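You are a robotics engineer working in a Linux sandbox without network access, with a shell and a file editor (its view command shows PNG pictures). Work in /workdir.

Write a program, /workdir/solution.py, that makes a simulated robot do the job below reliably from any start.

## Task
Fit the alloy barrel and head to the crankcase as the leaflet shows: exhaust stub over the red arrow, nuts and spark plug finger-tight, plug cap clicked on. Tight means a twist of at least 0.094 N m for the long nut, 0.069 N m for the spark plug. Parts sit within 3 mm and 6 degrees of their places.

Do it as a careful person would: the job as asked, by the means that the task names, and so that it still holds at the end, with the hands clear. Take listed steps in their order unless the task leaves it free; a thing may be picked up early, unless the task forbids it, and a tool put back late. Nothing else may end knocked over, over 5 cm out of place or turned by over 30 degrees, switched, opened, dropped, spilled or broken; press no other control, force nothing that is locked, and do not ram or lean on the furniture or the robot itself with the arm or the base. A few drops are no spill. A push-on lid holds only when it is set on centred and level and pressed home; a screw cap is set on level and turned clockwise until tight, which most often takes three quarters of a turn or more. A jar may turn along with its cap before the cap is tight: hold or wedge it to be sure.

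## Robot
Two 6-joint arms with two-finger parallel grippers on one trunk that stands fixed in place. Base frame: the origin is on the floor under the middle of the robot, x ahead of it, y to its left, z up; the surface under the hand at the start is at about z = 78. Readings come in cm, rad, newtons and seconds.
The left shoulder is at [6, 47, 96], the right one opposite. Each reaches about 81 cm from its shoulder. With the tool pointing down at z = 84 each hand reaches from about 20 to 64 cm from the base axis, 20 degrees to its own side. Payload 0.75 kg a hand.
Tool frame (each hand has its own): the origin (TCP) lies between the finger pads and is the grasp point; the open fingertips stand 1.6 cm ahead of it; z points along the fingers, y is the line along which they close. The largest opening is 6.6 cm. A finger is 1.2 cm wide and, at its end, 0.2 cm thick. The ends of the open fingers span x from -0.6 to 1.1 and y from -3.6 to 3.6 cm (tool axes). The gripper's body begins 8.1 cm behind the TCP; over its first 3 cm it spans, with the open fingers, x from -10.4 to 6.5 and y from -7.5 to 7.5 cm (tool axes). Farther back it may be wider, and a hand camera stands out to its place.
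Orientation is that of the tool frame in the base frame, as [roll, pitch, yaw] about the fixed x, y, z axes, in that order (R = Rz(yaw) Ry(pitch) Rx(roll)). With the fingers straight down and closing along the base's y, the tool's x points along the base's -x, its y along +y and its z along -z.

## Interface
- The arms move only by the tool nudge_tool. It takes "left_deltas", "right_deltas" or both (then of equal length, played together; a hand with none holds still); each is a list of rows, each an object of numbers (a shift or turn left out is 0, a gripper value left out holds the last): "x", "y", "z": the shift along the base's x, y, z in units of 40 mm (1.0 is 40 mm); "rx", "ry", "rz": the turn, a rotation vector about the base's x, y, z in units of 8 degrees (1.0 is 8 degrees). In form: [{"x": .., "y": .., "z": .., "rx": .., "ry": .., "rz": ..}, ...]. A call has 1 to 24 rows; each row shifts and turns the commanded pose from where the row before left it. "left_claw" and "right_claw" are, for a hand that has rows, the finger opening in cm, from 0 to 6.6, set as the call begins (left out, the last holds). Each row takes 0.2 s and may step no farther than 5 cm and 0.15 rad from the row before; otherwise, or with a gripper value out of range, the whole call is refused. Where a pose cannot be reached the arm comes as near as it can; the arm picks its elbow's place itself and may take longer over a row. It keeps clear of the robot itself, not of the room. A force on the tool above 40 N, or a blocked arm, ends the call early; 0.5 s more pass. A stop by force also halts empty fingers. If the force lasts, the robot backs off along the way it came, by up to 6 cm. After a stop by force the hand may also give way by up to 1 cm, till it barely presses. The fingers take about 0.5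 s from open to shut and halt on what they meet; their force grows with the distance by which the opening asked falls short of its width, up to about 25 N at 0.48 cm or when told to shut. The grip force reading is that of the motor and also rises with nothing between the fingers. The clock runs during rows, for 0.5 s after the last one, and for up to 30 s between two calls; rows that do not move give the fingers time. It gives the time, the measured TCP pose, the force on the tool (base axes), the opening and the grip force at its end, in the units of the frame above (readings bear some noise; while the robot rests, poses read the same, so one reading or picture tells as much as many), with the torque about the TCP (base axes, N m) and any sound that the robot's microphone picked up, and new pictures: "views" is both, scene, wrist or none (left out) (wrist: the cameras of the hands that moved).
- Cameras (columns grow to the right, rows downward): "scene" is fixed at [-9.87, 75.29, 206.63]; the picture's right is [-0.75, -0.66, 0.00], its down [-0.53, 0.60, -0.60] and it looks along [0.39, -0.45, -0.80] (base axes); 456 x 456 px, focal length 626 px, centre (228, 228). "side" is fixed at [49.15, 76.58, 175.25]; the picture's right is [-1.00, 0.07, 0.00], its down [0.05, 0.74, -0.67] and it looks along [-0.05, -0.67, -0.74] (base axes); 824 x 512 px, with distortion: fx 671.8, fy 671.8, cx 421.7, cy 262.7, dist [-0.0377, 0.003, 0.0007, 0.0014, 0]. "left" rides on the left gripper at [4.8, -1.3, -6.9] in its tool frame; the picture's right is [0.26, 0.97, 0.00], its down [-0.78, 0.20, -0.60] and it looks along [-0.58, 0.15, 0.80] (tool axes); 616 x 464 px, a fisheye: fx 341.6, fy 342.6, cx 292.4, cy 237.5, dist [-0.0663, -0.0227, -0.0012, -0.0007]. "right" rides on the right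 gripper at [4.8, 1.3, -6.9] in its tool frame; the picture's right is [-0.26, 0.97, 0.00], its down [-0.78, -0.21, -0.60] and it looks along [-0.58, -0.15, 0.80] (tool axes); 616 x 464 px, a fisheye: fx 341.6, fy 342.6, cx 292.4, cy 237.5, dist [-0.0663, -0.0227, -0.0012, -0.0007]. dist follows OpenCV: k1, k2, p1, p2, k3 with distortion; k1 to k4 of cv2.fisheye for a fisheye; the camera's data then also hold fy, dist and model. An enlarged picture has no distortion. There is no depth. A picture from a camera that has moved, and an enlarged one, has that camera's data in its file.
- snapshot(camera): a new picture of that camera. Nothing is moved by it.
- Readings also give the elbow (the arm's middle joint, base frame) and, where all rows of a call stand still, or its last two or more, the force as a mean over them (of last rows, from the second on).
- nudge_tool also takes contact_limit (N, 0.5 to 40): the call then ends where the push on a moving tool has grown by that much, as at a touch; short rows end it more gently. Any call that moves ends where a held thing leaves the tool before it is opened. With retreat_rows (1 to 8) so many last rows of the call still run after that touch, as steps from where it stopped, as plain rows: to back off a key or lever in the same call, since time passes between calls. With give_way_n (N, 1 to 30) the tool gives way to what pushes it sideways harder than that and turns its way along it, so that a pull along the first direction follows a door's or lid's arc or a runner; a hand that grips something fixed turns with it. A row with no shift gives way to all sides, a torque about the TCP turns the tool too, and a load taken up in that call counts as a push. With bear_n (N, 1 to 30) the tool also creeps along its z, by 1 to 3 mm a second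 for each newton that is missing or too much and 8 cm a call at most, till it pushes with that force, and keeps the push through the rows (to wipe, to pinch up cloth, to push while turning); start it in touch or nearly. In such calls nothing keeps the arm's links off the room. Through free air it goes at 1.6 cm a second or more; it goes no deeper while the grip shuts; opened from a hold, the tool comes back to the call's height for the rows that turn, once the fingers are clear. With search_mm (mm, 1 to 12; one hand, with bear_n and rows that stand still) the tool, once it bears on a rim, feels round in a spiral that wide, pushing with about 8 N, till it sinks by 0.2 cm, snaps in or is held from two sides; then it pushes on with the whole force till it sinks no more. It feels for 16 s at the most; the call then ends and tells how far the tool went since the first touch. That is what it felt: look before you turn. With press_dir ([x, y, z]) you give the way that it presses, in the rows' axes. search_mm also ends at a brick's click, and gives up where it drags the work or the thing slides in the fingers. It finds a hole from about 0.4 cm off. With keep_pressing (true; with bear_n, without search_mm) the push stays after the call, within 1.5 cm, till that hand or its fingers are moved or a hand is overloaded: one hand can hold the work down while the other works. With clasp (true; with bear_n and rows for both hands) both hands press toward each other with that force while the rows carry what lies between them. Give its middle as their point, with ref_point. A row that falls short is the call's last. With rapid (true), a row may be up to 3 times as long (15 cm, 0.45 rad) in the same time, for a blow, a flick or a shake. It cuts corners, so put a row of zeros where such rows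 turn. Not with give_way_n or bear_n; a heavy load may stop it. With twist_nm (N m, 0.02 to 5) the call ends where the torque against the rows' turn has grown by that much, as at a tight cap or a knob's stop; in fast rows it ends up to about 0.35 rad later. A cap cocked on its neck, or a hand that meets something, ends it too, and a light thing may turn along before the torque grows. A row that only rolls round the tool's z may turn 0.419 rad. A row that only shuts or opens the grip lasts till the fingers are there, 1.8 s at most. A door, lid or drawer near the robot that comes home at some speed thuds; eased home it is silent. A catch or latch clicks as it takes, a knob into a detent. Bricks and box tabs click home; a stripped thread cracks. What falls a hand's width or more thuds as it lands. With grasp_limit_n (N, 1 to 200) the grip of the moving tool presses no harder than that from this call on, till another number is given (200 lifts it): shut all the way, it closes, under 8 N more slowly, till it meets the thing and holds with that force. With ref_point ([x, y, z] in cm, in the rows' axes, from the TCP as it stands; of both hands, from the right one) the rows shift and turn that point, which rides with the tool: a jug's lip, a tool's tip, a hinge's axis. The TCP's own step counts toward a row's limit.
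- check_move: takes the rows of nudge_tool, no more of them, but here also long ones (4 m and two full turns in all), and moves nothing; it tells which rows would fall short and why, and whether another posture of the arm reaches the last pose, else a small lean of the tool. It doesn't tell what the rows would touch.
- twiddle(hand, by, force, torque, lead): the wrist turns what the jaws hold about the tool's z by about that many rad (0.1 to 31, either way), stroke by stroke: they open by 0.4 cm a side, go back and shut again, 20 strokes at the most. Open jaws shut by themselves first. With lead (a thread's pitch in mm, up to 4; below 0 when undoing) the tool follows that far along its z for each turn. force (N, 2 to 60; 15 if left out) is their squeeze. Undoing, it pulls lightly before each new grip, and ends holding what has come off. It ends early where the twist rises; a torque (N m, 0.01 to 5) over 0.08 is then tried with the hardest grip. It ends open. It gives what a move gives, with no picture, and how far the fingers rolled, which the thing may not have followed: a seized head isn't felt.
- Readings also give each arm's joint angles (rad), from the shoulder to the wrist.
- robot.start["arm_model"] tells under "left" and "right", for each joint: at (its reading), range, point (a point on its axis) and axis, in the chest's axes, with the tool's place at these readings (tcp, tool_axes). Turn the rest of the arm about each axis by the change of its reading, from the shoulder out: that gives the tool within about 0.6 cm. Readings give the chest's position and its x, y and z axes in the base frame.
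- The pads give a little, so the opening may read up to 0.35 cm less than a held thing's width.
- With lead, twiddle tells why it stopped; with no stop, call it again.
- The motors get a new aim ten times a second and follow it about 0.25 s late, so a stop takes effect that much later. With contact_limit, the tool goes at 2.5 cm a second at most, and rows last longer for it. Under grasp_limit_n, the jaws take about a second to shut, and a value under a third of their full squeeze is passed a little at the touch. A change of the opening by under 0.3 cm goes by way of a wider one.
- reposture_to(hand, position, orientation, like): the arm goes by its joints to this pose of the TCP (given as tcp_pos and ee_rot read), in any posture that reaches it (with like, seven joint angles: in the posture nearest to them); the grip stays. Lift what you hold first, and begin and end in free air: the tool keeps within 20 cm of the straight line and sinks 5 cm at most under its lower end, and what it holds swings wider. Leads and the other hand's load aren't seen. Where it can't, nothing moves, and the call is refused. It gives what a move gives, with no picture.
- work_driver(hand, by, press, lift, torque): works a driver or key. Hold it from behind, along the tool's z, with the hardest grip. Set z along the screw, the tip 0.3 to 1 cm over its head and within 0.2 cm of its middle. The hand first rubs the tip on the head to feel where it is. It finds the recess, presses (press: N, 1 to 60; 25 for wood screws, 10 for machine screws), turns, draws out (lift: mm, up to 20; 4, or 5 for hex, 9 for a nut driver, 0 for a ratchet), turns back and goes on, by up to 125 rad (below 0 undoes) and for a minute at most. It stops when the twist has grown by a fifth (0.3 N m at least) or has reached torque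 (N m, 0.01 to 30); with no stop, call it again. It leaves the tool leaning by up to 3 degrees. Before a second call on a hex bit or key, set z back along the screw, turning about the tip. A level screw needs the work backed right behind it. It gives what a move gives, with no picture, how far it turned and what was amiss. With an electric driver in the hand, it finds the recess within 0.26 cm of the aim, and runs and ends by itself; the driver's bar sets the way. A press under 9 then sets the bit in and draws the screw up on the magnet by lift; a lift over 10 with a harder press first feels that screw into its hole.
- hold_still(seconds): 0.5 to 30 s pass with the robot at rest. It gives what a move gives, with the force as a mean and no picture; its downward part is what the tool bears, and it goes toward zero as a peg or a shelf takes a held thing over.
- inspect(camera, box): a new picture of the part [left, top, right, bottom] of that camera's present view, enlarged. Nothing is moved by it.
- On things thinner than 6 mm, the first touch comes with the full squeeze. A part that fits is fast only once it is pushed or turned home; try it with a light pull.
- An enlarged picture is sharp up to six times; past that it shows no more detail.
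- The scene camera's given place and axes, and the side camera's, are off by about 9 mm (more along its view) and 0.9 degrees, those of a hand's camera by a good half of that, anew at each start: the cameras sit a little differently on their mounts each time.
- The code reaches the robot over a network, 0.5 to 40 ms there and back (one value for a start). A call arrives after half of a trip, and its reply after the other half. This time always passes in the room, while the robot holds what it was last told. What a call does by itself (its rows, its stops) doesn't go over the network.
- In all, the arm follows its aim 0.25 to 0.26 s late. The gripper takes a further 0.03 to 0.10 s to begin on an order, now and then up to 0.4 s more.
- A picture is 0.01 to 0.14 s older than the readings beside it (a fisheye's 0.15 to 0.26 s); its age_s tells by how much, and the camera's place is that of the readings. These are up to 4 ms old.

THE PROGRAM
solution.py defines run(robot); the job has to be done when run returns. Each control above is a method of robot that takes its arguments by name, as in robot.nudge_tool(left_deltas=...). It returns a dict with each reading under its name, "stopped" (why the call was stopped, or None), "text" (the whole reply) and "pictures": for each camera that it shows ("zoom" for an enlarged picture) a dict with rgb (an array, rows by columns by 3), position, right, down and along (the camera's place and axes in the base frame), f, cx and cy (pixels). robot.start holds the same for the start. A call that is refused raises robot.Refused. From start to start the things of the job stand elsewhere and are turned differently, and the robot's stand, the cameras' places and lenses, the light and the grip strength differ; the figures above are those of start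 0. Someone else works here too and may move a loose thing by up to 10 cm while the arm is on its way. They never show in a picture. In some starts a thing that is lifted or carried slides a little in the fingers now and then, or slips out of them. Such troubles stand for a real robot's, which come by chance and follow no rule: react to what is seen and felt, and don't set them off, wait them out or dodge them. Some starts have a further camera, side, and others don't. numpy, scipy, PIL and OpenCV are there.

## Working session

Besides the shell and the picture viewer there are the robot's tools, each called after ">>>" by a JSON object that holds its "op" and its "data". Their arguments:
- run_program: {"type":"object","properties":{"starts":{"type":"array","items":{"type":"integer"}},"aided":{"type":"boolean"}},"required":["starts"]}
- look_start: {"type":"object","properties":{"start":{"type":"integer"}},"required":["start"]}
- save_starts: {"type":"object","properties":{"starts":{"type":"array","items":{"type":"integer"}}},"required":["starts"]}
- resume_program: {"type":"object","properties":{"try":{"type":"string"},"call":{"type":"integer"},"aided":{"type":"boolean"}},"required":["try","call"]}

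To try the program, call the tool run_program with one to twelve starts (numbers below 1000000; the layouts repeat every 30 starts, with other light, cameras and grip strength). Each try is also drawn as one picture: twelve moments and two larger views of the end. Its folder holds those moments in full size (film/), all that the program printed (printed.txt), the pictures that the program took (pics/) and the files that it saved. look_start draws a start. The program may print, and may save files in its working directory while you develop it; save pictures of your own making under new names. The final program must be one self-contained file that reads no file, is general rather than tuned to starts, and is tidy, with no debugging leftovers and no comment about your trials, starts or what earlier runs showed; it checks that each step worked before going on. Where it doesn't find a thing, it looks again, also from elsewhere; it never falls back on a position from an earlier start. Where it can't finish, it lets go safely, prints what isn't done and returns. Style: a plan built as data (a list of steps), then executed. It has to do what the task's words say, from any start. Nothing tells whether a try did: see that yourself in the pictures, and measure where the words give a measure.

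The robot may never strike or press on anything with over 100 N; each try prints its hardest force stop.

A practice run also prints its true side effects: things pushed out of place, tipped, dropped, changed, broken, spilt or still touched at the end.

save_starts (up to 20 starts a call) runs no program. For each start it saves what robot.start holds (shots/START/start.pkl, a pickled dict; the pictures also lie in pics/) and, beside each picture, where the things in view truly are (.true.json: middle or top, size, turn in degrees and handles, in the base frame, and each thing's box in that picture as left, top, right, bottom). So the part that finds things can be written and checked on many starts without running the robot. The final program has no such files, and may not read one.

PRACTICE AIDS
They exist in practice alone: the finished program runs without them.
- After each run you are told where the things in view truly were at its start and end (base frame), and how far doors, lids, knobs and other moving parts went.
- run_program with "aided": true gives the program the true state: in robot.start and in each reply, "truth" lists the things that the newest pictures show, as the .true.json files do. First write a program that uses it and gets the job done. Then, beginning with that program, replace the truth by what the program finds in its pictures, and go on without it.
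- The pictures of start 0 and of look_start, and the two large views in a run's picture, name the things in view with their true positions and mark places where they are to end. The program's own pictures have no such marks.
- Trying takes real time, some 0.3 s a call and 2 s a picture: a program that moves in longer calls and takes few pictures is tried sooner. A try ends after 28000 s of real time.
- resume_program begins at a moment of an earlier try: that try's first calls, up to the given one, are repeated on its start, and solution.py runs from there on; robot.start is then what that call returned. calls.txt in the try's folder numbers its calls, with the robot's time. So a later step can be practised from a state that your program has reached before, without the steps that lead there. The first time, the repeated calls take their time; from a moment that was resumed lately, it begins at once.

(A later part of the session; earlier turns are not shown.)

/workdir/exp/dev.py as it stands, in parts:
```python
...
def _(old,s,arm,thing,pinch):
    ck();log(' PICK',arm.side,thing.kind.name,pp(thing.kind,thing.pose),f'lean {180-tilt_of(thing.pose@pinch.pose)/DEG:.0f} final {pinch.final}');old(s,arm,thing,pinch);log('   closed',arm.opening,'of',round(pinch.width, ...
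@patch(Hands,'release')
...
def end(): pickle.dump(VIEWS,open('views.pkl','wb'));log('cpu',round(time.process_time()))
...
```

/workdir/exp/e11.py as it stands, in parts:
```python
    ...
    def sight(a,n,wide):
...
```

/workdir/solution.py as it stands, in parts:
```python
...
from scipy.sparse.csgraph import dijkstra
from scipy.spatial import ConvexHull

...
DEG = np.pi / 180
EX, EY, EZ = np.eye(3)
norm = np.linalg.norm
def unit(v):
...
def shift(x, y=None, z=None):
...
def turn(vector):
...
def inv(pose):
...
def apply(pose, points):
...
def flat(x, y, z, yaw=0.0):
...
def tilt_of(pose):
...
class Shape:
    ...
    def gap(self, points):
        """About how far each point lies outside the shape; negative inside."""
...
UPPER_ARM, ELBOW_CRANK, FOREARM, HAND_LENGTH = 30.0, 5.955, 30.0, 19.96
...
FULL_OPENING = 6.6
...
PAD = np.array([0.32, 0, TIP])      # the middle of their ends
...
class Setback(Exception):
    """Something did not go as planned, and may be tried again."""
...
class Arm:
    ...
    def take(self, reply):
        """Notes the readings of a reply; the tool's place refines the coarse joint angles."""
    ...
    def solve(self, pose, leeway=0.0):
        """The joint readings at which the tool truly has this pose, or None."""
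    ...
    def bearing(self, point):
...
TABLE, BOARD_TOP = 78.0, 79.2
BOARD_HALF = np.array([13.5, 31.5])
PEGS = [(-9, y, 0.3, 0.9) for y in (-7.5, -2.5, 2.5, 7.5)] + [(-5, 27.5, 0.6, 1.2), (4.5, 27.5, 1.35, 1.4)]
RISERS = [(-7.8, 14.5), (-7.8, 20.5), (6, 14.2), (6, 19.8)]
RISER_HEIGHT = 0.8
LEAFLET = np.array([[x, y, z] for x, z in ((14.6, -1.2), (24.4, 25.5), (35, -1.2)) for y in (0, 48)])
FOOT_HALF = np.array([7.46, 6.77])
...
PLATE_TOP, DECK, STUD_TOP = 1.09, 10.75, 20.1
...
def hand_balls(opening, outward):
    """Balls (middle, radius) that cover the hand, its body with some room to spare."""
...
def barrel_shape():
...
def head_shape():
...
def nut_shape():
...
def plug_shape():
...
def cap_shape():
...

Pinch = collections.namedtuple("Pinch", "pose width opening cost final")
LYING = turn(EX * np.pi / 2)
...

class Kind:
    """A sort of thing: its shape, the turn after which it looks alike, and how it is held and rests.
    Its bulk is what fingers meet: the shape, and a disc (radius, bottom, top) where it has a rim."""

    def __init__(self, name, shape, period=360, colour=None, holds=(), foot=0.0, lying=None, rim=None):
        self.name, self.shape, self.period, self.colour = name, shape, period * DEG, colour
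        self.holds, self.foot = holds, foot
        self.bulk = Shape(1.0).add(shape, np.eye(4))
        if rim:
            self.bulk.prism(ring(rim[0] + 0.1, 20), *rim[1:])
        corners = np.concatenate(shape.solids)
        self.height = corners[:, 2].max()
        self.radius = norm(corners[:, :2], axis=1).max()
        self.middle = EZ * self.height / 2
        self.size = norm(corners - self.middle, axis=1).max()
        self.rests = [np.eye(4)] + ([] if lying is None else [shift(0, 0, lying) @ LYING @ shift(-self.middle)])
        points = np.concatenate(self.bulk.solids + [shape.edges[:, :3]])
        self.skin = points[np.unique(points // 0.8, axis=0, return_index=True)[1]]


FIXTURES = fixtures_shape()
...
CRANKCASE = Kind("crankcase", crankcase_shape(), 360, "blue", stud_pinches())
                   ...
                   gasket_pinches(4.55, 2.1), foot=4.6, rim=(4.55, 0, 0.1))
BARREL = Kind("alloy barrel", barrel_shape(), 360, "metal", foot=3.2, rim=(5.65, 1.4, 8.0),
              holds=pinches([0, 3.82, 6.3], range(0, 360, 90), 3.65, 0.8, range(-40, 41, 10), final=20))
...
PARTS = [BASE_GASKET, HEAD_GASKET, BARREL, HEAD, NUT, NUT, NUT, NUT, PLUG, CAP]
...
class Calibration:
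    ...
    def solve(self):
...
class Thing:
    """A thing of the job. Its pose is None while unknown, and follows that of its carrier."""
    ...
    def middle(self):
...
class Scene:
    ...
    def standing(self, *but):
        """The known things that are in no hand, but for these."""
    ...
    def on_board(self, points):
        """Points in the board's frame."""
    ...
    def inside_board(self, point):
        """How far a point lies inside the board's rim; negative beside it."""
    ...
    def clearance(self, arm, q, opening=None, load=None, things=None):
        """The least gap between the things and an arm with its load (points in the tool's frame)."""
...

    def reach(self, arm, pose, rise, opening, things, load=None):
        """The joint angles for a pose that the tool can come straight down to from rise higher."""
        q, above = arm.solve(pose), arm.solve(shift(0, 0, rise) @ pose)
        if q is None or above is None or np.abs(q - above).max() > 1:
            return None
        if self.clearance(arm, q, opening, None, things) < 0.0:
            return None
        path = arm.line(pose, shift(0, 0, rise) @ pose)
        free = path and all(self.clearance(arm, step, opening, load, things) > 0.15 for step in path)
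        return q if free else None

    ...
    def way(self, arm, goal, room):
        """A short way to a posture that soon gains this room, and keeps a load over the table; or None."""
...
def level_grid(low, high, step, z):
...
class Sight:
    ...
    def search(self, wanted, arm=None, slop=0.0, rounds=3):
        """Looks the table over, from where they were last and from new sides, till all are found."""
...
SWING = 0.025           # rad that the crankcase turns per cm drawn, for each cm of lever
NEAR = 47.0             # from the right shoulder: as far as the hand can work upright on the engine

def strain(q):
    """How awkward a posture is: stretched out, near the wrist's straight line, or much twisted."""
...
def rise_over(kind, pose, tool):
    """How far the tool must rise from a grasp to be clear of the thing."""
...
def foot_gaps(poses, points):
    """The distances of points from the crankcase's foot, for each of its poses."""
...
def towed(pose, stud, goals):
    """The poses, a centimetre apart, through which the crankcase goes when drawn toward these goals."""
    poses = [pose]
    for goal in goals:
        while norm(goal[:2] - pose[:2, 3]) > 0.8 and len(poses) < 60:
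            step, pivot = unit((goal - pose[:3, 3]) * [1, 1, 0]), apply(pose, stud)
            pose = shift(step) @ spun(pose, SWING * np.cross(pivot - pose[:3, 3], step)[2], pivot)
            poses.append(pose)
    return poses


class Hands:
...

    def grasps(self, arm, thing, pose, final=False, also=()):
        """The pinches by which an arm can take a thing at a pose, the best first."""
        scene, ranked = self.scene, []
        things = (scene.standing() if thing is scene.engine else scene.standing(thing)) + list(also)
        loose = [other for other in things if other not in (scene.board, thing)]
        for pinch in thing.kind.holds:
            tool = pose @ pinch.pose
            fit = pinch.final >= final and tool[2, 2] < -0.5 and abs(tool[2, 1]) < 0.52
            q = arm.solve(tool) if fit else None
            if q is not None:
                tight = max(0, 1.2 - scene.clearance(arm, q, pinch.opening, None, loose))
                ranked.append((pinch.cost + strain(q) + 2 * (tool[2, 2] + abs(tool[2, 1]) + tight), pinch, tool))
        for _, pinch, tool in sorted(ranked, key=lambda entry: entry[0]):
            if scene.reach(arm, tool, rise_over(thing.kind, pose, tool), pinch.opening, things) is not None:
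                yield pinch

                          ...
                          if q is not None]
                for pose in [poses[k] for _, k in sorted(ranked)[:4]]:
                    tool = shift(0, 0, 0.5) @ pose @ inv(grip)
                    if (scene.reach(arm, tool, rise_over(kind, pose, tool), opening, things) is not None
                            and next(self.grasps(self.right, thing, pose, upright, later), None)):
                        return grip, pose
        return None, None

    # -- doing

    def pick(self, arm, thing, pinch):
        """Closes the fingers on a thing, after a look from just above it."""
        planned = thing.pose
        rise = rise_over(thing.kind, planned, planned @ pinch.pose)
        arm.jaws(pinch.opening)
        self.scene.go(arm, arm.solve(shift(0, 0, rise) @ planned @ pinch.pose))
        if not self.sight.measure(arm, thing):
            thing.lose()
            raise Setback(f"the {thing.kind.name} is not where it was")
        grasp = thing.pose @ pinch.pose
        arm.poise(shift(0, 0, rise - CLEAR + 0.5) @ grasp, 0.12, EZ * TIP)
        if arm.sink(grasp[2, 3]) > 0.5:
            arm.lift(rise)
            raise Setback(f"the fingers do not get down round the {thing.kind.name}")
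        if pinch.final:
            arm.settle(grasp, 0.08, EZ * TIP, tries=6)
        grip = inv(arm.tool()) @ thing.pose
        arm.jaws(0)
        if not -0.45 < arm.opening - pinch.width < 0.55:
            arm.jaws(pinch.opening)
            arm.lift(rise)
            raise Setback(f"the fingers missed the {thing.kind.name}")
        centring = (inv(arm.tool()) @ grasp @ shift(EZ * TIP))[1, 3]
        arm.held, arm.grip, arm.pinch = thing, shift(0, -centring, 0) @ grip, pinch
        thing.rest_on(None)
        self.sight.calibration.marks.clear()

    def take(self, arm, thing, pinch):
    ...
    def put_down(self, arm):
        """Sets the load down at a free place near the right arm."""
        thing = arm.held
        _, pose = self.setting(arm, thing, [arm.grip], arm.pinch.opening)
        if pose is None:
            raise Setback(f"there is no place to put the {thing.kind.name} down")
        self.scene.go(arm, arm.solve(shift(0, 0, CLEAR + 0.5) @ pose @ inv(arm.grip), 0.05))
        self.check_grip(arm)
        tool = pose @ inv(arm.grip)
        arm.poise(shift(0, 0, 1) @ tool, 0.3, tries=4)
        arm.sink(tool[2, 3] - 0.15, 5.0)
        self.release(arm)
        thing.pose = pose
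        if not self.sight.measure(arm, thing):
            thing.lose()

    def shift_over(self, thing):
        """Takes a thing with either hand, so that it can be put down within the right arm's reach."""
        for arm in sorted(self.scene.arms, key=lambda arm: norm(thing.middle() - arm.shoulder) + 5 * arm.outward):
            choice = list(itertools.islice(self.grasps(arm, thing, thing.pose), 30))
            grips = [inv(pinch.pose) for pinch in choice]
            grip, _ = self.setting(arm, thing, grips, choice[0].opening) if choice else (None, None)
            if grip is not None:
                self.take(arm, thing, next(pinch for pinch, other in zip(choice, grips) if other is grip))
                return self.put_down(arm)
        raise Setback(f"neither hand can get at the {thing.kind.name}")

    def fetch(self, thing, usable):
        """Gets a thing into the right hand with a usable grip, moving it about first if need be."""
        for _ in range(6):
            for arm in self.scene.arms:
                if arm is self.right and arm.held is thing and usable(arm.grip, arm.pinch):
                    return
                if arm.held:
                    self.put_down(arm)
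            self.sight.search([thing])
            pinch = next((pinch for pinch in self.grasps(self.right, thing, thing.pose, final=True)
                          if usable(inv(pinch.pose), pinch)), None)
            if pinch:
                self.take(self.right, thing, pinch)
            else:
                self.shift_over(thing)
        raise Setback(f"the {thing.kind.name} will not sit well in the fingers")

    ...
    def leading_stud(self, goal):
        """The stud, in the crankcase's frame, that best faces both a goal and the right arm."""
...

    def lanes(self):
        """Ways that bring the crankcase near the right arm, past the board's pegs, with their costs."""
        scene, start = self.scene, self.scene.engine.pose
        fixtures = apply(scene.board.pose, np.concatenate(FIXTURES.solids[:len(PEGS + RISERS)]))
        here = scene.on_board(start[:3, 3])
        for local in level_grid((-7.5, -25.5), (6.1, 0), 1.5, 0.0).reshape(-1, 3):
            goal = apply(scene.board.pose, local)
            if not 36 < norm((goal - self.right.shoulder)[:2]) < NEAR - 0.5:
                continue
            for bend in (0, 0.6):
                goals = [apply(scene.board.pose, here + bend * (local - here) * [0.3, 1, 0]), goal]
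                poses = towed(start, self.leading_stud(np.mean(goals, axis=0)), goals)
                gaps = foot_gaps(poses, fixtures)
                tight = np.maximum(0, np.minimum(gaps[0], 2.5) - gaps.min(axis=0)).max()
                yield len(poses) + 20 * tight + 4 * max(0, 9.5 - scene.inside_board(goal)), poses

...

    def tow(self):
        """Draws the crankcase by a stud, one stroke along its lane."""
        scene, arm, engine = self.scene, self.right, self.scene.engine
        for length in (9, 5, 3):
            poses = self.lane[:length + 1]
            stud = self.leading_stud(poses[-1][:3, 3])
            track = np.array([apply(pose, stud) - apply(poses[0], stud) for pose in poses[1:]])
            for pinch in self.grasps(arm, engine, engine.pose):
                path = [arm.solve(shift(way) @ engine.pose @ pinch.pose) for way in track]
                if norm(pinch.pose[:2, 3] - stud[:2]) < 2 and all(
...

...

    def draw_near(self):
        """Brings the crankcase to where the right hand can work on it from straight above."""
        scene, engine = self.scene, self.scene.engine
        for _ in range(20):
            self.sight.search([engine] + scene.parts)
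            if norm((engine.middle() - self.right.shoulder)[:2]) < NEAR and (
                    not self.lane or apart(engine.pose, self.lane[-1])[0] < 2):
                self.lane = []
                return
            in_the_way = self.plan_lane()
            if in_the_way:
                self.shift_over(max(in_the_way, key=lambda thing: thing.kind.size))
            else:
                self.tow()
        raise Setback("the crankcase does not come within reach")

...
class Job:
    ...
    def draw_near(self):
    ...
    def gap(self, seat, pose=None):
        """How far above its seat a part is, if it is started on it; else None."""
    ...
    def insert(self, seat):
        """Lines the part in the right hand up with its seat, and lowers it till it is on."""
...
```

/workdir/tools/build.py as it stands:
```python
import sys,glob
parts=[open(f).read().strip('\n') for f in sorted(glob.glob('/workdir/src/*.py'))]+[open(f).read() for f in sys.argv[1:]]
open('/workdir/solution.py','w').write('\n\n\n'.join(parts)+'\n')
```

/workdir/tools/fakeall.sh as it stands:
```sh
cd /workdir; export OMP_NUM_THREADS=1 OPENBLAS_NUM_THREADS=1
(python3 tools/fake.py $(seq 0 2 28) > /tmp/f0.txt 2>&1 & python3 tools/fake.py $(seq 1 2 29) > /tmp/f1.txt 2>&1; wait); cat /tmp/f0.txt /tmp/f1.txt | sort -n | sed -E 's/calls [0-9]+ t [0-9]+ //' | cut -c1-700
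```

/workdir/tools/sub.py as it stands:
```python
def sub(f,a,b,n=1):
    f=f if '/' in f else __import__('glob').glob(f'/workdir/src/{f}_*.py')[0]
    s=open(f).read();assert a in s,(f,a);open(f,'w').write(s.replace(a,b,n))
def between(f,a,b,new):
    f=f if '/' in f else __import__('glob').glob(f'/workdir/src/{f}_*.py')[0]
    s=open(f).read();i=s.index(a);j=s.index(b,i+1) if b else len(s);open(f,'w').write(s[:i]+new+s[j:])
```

```bash
cd /workdir && python3 - <<'EOF'
import sys;sys.path.insert(0,'tools')
from sub import *
sub('d',"((14.6, -1.2), (24.4, 25.5), (35, -1.2))","((16, -1.2), (24.4, 25.5), (35, -1.2))")
between('e','Pinch = collections','class Kind:','''# A way to hold a thing: the tool's pose in its frame, its pose in the shut tool, its width between the
# fingers, their opening on the way, how poor a hold it is, and what the hold is good for.
Pinch = collections.namedtuple("Pinch", "pose grip width opening cost use")
TO_CARRY, TO_STAND, TO_MOUNT = range(3)
LYING = turn(EX * np.pi / 2)


def pinches(point, yaws, width, spare, pitches, mount=-1, cost=0.0, depth=0.0, skew=0):
    """The fingers close along y on a point, this deep from their tips, and pitch about that line; the
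    whole is turned by each yaw (degrees). With a pitch up to mount the thing can be mounted. Fingers
    that come askew turn the thing square as they shut."""
    hands = [(pitch, turn(EZ * flip) @ turn(EY * (np.pi + pitch * DEG)) @ shift(EZ * depth - PAD))
             for flip in (0, np.pi) for pitch in pitches]
    places, askew = [turn(EZ * yaw * DEG) @ shift(point) for yaw in yaws], turn(EX * skew * DEG)
    return [Pinch(place @ askew @ hand, inv(place @ hand), width, min(width + 2 * spare, FULL_OPENING),
                  cost + abs(pitch) / 150 + abs(skew) / 15, int(abs(pitch) <= mount) + int(abs(pitch) <= 50))
            for place in places for pitch, hand in hands]


def rod_pinches(width, height, others, steepest=135):
    """Ways to hold a small part: along its axis with the fingertips at a height, or anyhow at others."""
    holds = pinches(EZ * height, (0, 60, 120), width, 0.8, [0], mount=0)
    holds += pinches(EZ * height, (20, 40, 80, 100, 140, 160), width, 0.8, [0], mount=0, cost=0.4)
    styles = [(0.8, 0.4, 0, 0.2), (0.4, 0.15, 0, 1.2), (0.9, 0.3, 25, 0.2), (0.9, 0.3, -25, 0.2)]
    for (spare, depth, skew, cost), z, yaw in itertools.product(styles, others, range(0, 180, 15)):
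        holds += pinches(EZ * z, [yaw], width, spare, np.arange(-steepest, steepest + 1, 7.5), depth=depth,
                         skew=skew, cost=cost + 0.2 * (yaw % 60 > 0) + 0.4 * abs(z - others[0]))
    return holds


def nut_pinches():
    """From either end, since both are alike."""
    holds, over = rod_pinches(1.3, 1.7, (1.6, 2.3, 0.9), 90), shift(0, 0, 3.0) @ turn(EX * np.pi)
    return holds + [pinch._replace(pose=over @ pinch.pose) for pinch in holds]


def gasket_pinches(rim, bore):
    """By one web, with a finger in the bore; the fingertips reach below it where there is room."""
    return [pinch for below, cost in ((0.4, 0.0), (-0.02, 1.0))
            for pinch in pinches([0, (rim + bore) / 2, -below], range(0, 360, 90), rim - bore, 0.55,
                                 range(-40, 41, 10), mount=20, cost=cost)]


def barrel_pinches():
    """By the wall, with a finger in the bore, which lets a pitched finger in only a little way."""
    holds = pinches([0, 3.82, 6.3], range(0, 360, 90), 3.65, 0.8, (-10, 0, 10), mount=10, depth=0.15)
    for pitch, aside, skew in itertools.product((15, 22, 30, 38, -15, -22, -30, -38), (0, 20, -20), (0, 8, -8)):
        holds += pinches([-pitch / 55, 3.65, 7.0], range(aside, 340, 90), 3.95, 0.7, [pitch], mount=15,
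                         cost=0.5 + abs(pitch) / 20 + abs(aside) / 40, skew=skew)
    return holds


def stud_pinches():
    """By the root of a stud, from outside."""
    around = pinches(EZ * (DECK + 1.8), range(0, 180, 15), 0.55, 0.7, (30, -30, 38, -38, 46, -46, 54, -54), depth=1.0)
    return [pinch._replace(pose=shift(*stud, 0) @ pinch.pose, grip=pinch.grip @ shift(*-stud, 0),
                           cost=unit(pinch.pose[:2, 2]) @ unit(stud))
            for stud in STUDS for pinch in around if unit(pinch.pose[:2, 2]) @ unit(stud) < -0.4]


''')
sub('e',"        self.holds, self.foot = holds, foot\n","        self.holds, self.foot = holds, foot\n        self.pinches = Pinch(*map(np.array, zip(*holds))) if holds else None     # the holds as arrays\n")
between('e','BARREL = Kind(','PARTS = ','''BARREL = Kind("alloy barrel", barrel_shape(), 360, "metal", barrel_pinches(), foot=3.2, rim=(5.65, 1.4, 8.0))
HEAD = Kind("cylinder head", head_shape(), 180, "metal", foot=5.7, rim=(5.65, 0, 1.15),
            holds=pinches(EZ * 2.05, [90], 5.83, 0.5, range(-40, 41, 10), mount=20, depth=0.15))
NUT = Kind("long nut", nut_shape(), 60, "brass", nut_pinches(), foot=1.5, lying=0.65)
PLUG = Kind("spark plug", plug_shape(), 60, "metal", rod_pinches(1.05, 3.3, (3.6, 4.6)), foot=1.5, lying=0.8)
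CAP = Kind("plug cap", cap_shape(), 0, "red", rod_pinches(1.95, 2.4, (2.2, 3.4)), foot=1.8, lying=1.0)
ENGINE = Kind("finished engine", CRANKCASE.shape, rim=(6.2, DECK, 22.0))
''')
between('j','    def grasps(self','    # -- doing','''    def grasps(self, arm, thing, pose, use=TO_CARRY, also=()):
        """The pinches by which an arm can take a thing at a pose, the best first."""
        scene, kind = self.scene, thing.kind
        things = (scene.standing() if thing is scene.engine else scene.standing(thing)) + list(also)
        loose = [other for other in things if other not in (scene.board, thing)]
        numbers = np.flatnonzero(kind.pinches.use >= use)
        tools = pose @ kind.pinches.pose[numbers]
        wrists = tools[:, :3, 3] - HAND_LENGTH * tools[:, :3, 2] - arm.shoulder
        slants = np.abs(tools[:, 2, 1])
        costs = kind.pinches.cost[numbers] + 2 * (tools[:, 2, 2] + slants)
        likely = (tools[:, 2, 2] < -0.5) & (slants < 0.52) & (norm(wrists, axis=1) < 61.5)
        order = np.argsort(np.where(likely, costs, np.inf), kind="stable")[:likely.sum()]
        for batch in np.split(order, range(40, len(order), 40)):
            ranked = []
            for k in batch[scene.might_fit(arm, tools[batch], kind.pinches.opening[numbers[batch]], things)]:
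                pinch, q = kind.holds[numbers[k]], arm.solve(tools[k])
                if q is not None:
                    tight = max(0, 1.2 - scene.clearance(arm, q, pinch.opening, None, loose))
                    ranked.append((costs[k] + strain(q) + 2 * tight, k, pinch))
            for _, k, pinch in sorted(ranked):
                if scene.reach(arm, tools[k], rise_over(kind, pose, tools[k]), pinch.opening, things) is not None:
                    yield pinch

    def gettable(self, thing, also=()):
        return any(next(self.grasps(arm, thing, thing.pose, also=also), None) for arm in self.scene.arms)

    def finished(self):
        """The engine as it will stand in the end."""
        return Thing(ENGINE, self.lane[-1] if self.lane else self.scene.engine.pose)

    def spots(self, thing):
        """Free places where the right hand could get at a thing later, the best first."""
        scene, kind = self.scene, thing.kind
        local = level_grid((-12, -63), (12.1, 24), 1.0, 0.0).reshape(-1, 3)
        inside = (BOARD_HALF - np.abs(local[:, :2])).min(axis=1)
        local[inside < 0, 2] = TABLE - BOARD_TOP
        points = apply(scene.board.pose, local)
        reach = norm((points - self.right.shoulder)[:, :2], axis=1)
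        room = foot_gaps([scene.engine.pose] + self.lane, points).min(axis=0)
        for other in scene.standing(thing, scene.board, scene.engine):
            outline = apply(other.pose, other.kind.skin)[:, :2]
            room = np.minimum(room, cKDTree(outline).query(points[:, :2])[0])
        room -= min(kind.radius, 6)
        free = (((inside > kind.foot + 0.5) | (inside < -kind.radius - 1.5)) & (room > 1.5)
                & (FIXTURES.gap(local) > kind.foot + 0.7) & (reach > 30) & (reach < 68))
        costs = (0.03 * norm(points - thing.middle(), axis=1) + 0.3 * np.maximum(0, 5 - room)
                 + 0.1 * np.maximum(0, -6 - local[:, 0]) + 0.1 * np.maximum(0, reach - 52)
                 + 0.3 * np.maximum(0, 15 - norm((points - self.finished().middle())[:, :2], axis=1)))
        if kind in (BARREL, HEAD):
            costs += 0.15 * (local[:, 1] - local[:, 0])
        return points[free][np.argsort(costs[free])]

    def placing(self, arm, thing, grip, opening, spots, rest, use):
        """A pose at one of these spots in which an arm can put a thing down, and from which the right
        hand can take it for a use; None if there is none."""
        scene, things = self.scene, self.scene.standing(thing)
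        for spot in spots if (rest @ inv(grip))[2, 2] < -0.55 else ():
            yaws = np.arange(0, 360, 15) * DEG if tilt_of(rest) < 1 else (
                self.right.bearing(spot) + np.arange(-130, -40, 20) * DEG)
            poses = [flat(*spot, yaw) @ rest for yaw in yaws]
            ranked = [(strain(q), k) for k, q in enumerate(arm.solve(pose @ inv(grip)) for pose in poses)
                      if q is not None]
            for pose in [poses[k] for _, k in sorted(ranked)[:6]]:
                tool = shift(0, 0, 0.6) @ pose @ inv(grip)
                if (scene.reach(arm, tool, rise_over(thing.kind, pose, tool), opening, things) is not None
                        and next(self.grasps(self.right, thing, pose, use, [self.finished()]), None)):
                    return pose
        return None

    def setting(self, arm, thing, choice):
        """A pinch among these, and a pose at which the thing can be put down with it: upright if
        that can be done, else lying with its top toward the right shoulder."""
        spots, rests = self.spots(thing), thing.kind.rests
        spots = spots[norm(spots - arm.shoulder, axis=1) < 76]
        aims = [(rests[0], TO_MOUNT), (rests[0], TO_STAND)] + [(rest, TO_STAND) for rest in rests[1:]]
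        for aim, batch, pinch in itertools.product(aims, (spots[:8:2], spots[8:50:3], spots[50:250:8]), choice):
            pose = self.placing(arm, thing, pinch.grip, pinch.opening, batch, *aim)
            if pose is not None:
                return pinch, pose
        return None, None

''')
sub('a',"import ConvexHull","import ConvexHull, cKDTree")
sub('g','''    def reach(self''','''    def might_fit(self, arm, tools, openings, things):
        """A quick test of which tool poses leave the hand clear of the things."""
        balls = np.array([hand_balls(round(opening, 1), arm.outward)[:70] for opening in openings]).reshape(-1, 70, 4)
        points = (balls[..., :3] @ tools[:, :3, :3].transpose(0, 2, 1) + tools[:, None, :3, 3]).reshape(-1, 3)
        radii, hit = balls[..., 3].ravel(), np.zeros(len(points), bool)
        for thing in things:
            local = apply(inv(thing.pose), points)
            near = norm(local - thing.kind.middle, axis=1) - radii < thing.kind.size + 1
            hit[near] |= thing.kind.bulk.gap(local[near]) < radii[near]
        return ~hit.reshape(-1, 70).any(axis=1)

    def reach(self''')
sub('j',"        if pinch.final:\n","        if pinch.use == TO_MOUNT:\n")
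sub('j',"        grip = inv(arm.tool()) @ thing.pose\n","        grip = inv(arm.tool()) @ grasp @ pinch.grip\n")
sub('j',"self.setting(arm, thing, [arm.grip], arm.pinch.opening)","self.setting(arm, thing, [arm.pinch._replace(grip=arm.grip)])")
between('j','    def shift_over(self','    def fetch(self','''    def shift_over(self, thing):
        """Takes a thing with either hand, and puts it down within the right arm's reach."""
        arms = sorted(self.scene.arms, key=lambda arm: norm(thing.middle() - arm.shoulder) + 5 * arm.outward)
        for use, arm in itertools.product((TO_STAND, TO_CARRY), arms):
            unlike = {}
            for pinch in itertools.islice(self.grasps(arm, thing, thing.pose, use), 80):
                unlike.setdefault(tuple((pinch.grip[:3, 2] * 4).round()), pinch)
            pinch, _ = self.setting(arm, thing, list(unlike.values()))
            if pinch:
                self.take(arm, thing, pinch)
                return self.put_down(arm)
        raise Setback(f"neither hand can get at the {thing.kind.name}")

''')
sub('j',"""thing.pose, final=True)
                          if usable(inv(pinch.pose), pinch))""","""thing.pose, TO_MOUNT)
                          if usable(pinch.grip, pinch))""")
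sub('k',"pinch.final","pinch.use == TO_MOUNT")
sub('exp/dev.py',"final {pinch.final}","use {pinch.use} cost {pinch.cost:.1f}")
between('j','    def lanes(self','    def tow(self','''    def within_reach(self):
        return norm((self.scene.engine.middle() - self.right.shoulder)[:2]) < NEAR

    def lanes(self):
        """Ways that bring the crankcase near the right arm, past the board's pegs, with their costs."""
        scene, start = self.scene, self.scene.engine.pose
        fixtures = apply(scene.board.pose, np.concatenate(FIXTURES.solids[:len(PEGS + RISERS)]))
        here = scene.on_board(start[:3, 3])
        if self.within_reach():
            yield 4 * max(0, 7 - scene.inside_board(start[:3, 3])), [start]
        for local in level_grid((-7.5, -25.5), (6.1, 0), 1.5, 0.0).reshape(-1, 3):
            goal = apply(scene.board.pose, local)
            if not 36 < norm((goal - self.right.shoulder)[:2]) < NEAR - 1.2 or norm(local - here) < 1.5:
                continue
            for bend in (0, 0.6):
                goals = [apply(scene.board.pose, here + bend * (local - here) * [0.3, 1, 0]), goal]
                poses = towed(start, self.leading_stud(np.mean(goals, axis=0)), goals)
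                gaps = foot_gaps(poses, fixtures)
                tight = np.maximum(0, np.minimum(gaps[0], 2.5) - gaps.min(axis=0)).max()
                yield len(poses) + 20 * tight + 4 * max(0, 9.5 - scene.inside_board(goal)), poses

    def plan_lane(self):
        """Chooses the crankcase's way; gives the things that it would sweep along or shut in."""
        scene, engine = self.scene, self.scene.engine
        start, parts, options = engine.pose, scene.standing(scene.board, engine), []
        stuck = [thing for thing in parts if not self.gettable(thing)]
        for cost, poses in self.lanes():
            gaps = [foot_gaps(poses, apply(thing.pose, thing.kind.skin)).min(axis=1) for thing in parts]
            swept = [thing for thing, gap in zip(parts, gaps)
                     if gap.min() < min(gap[0] - 0.3, 1.5 + 0.25 * thing.kind.height) or gap[-1] <= 0]
            options.append((cost + sum(30 if thing in stuck else 6 for thing in swept), poses, swept))
        best = (np.inf, [], [])
        for cost, poses, swept in sorted(options, key=lambda option: option[0])[:60]:
            if cost < best[0]:
                engine.pose = poses[-1]
                cost += 60 * sum(not self.gettable(thing) for thing in stuck)
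                best = min(best, (cost, poses, swept), key=lambda option: option[0])
        engine.pose, self.lane = start, best[1]
        if not self.lane:
            raise Setback("the board has no place within the right arm's reach")
        return [thing for thing in parts if thing not in stuck
                and (thing in best[2] or not self.gettable(thing, [self.finished()]))]

''')
between('j','    def draw_near(self',None,'''    def draw_near(self):
        """Brings the crankcase to where the right hand can work on it from straight above."""
        for _ in range(24):
            self.sight.search([self.scene.engine] + self.scene.parts)
            in_the_way = self.plan_lane()
            if in_the_way:
                self.shift_over(max(in_the_way, key=lambda thing: thing.kind.size))
            elif len(self.lane) > 1:
                self.tow()
            else:
                self.lane = []
                return
        raise Setback("the crankcase does not come within reach")
''')
sub('j',"NEAR = 47.0 ","NEAR = 47.3 ")
sub('j',"norm(goal[:2] - pose[:2, 3]) > 0.8","norm(goal[:2] - pose[:2, 3]) > 0.6")
EOF
time python3 tools/build.py; time python3 -c "exec(open('solution.py').read());print([(k.name,len(k.holds)) for k in set(PARTS)])"; tools/fakeall.sh
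```

```text
[('copper head gasket', 144), ('long nut', 14436), ('plug cap', 7122), ('alloy barrel', 600), ('cylinder head', 18), ('spark plug', 7122), ('base gasket', 144)]
0 FAIL fit the head gasket: neither hand can get at the copper head gasket cpu 5 R:barrel(59,-28)L0>(61,-74) R:head(42,-37)L0>(58,-57) R:crankc(59,-11)L30>(58,-20) R:crankc(57,-19)L30>(55,-28) R:crankc(55,-28)L30>(48,-31) R:gasket(46,6)L20! R:barrel(61,-74)L10!
1 ok cpu 13 23
2 ok cpu 12 20
3 ok cpu 14 23
4 ok cpu 14 23
5 ok cpu 15 19
6 FAIL fit the base gasket: neither hand can get at the base gasket cpu 5 R:barrel(58,-26)L0>(55,-60) R:head(38,-17)L0>(52,-44) R:crankc(59,-7)L29>(57,-16) R:crankc(56,-15)L30>(48,-17) R:crankc(49,-19)L30>(43,-19)
7 ok cpu 15 19
8 ok cpu 12 24
9 ok cpu 14 23
10 ok cpu 12 20
11 ok cpu 13 19
12 ok cpu 12 20
13 ok cpu 13 23
14 FAIL fit the base gasket: neither hand can get at the base gasket cpu 6 R:barrel(62,-27)L0>(56,-64) R:head(44,-28)L0>(53,-48) R:crankc(62,-6)L38>(56,-13) R:crankc(55,-11)L30>(49,-18) R:crankc(49,-18)L30>(45,-22)
15 FAIL fit the head gasket: neither hand can get at the copper head gasket cpu 6 R:barrel(62,-39)L0>(61,-74) R:head(44,-40)L0>(58,-57) R:nut(61,-22)L15>(58,-45) R:crankc(57,-10)L30>(57,-19) R:crankc(56,-19)L30>(54,-28) R:crankc(54,-28)L30>(48,-33) R:gasket(46,6)L20! R:barrel(61,-74)L0!
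16 ok cpu 14 22
17 ok cpu 13 20
18 ok cpu 15 19
19 ok cpu 12 23
20 ok cpu 13 22
21 ok cpu 12 24
22 FAIL fit the head gasket: neither hand can get at the copper head gasket cpu 11 R:barrel(59,-34)L19>(51,-74) R:nut(59,-23)L15>(55,-39) R:crankc(48,-16)L30>(49,-24) R:crankc(47,-23)L30>(47,-26) R:gasket(36,6)L10! R:barrel(51,-74)L0!
23 FAIL run a long nut down: neither hand can get at the long nut cpu 11 R:barrel(60,-24)L0>(56,-59) R:head(42,-16)L0>(53,-43) R:nut(40,-25)L0>(43,-36) L:nut(42,7)L0>(38,-0) R:crankc(54,4)L38>(53,-5) R:crankc(52,-4)L30>(51,-13) R:crankc(50,-13)L30>(43,-18) R:crankc(45,-19)L30>(43,-20) L:gasket(41,22)L10>(48,-1) R:gasket(48,-1)L0! R:barrel(56,-59)L0! L:gasket(55,21)L0>(47,0) R:gasket(47,0)L0! R:head(53,-43)L0! R:nut(43,-36)L0 R:nut(38,0)L0 L:nut(34,10)L22>(43,-5) R:nut(43,-5)L0
24 ok cpu 11 17
25 FAIL fit the head gasket: neither hand can get at the copper head gasket cpu 6 R:barrel(62,-36)L0>(61,-74) R:head(43,-29)L0>(58,-57) R:nut(56,-21)L7>(58,-45) R:crankc(59,-11)L30>(58,-20) R:crankc(57,-19)L30>(55,-28) R:crankc(55,-28)L30>(48,-31) R:gasket(46,6)L20! R:barrel(61,-74)L0!
26 ok cpu 11 22
27 FAIL fit the base gasket: neither hand can get at the base gasket cpu 5 R:barrel(66,-20)L22>(61,-64) R:head(47,-21)L0>(58,-47) R:crankc(59,-1)L38>(58,-10) R:crankc(57,-9)L30>(56,-18) R:crankc(55,-18)L30>(48,-24) R:crankc(50,-24)L30>(46,-26)
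28 FAIL fit the head gasket: neither hand can get at the copper head gasket cpu 14 R:barrel(58,-36)L0>(56,-79) R:head(42,-43)L0>(53,-63) R:nut(42,-24)L0>(43,-50) R:nut(64,-23)L15>(58,-45) R:crankc(54,-16)L30>(54,-25) R:crankc(53,-24)L30>(52,-33) R:crankc(52,-33)L30>(50,-33) R:gasket(41,2)L0! R:barrel(56,-79)L0!
29 ok cpu 11 19
real	0m0.025s
user	0m0.020s
sys	0m0.004s

real	0m1.290s
user	0m1.337s
sys	0m0.076s
```

```bash
cd /workdir && ls && wc -l src/*.py
```

```text
exp
fix.py
pics
resume.txt
runs
shots
solution.py
src
start0
tools
   222 src/a_geom.py
   277 src/b_arm.py
   163 src/c_fit.py
   144 src/d_shapes.py
    98 src/e_kinds.py
    74 src/f_calibrate.py
   179 src/g_scene.py
   147 src/h_recognise.py
   257 src/i_sight.py
   325 src/j_hands.py
   195 src/k_job.py
  2081 total
```

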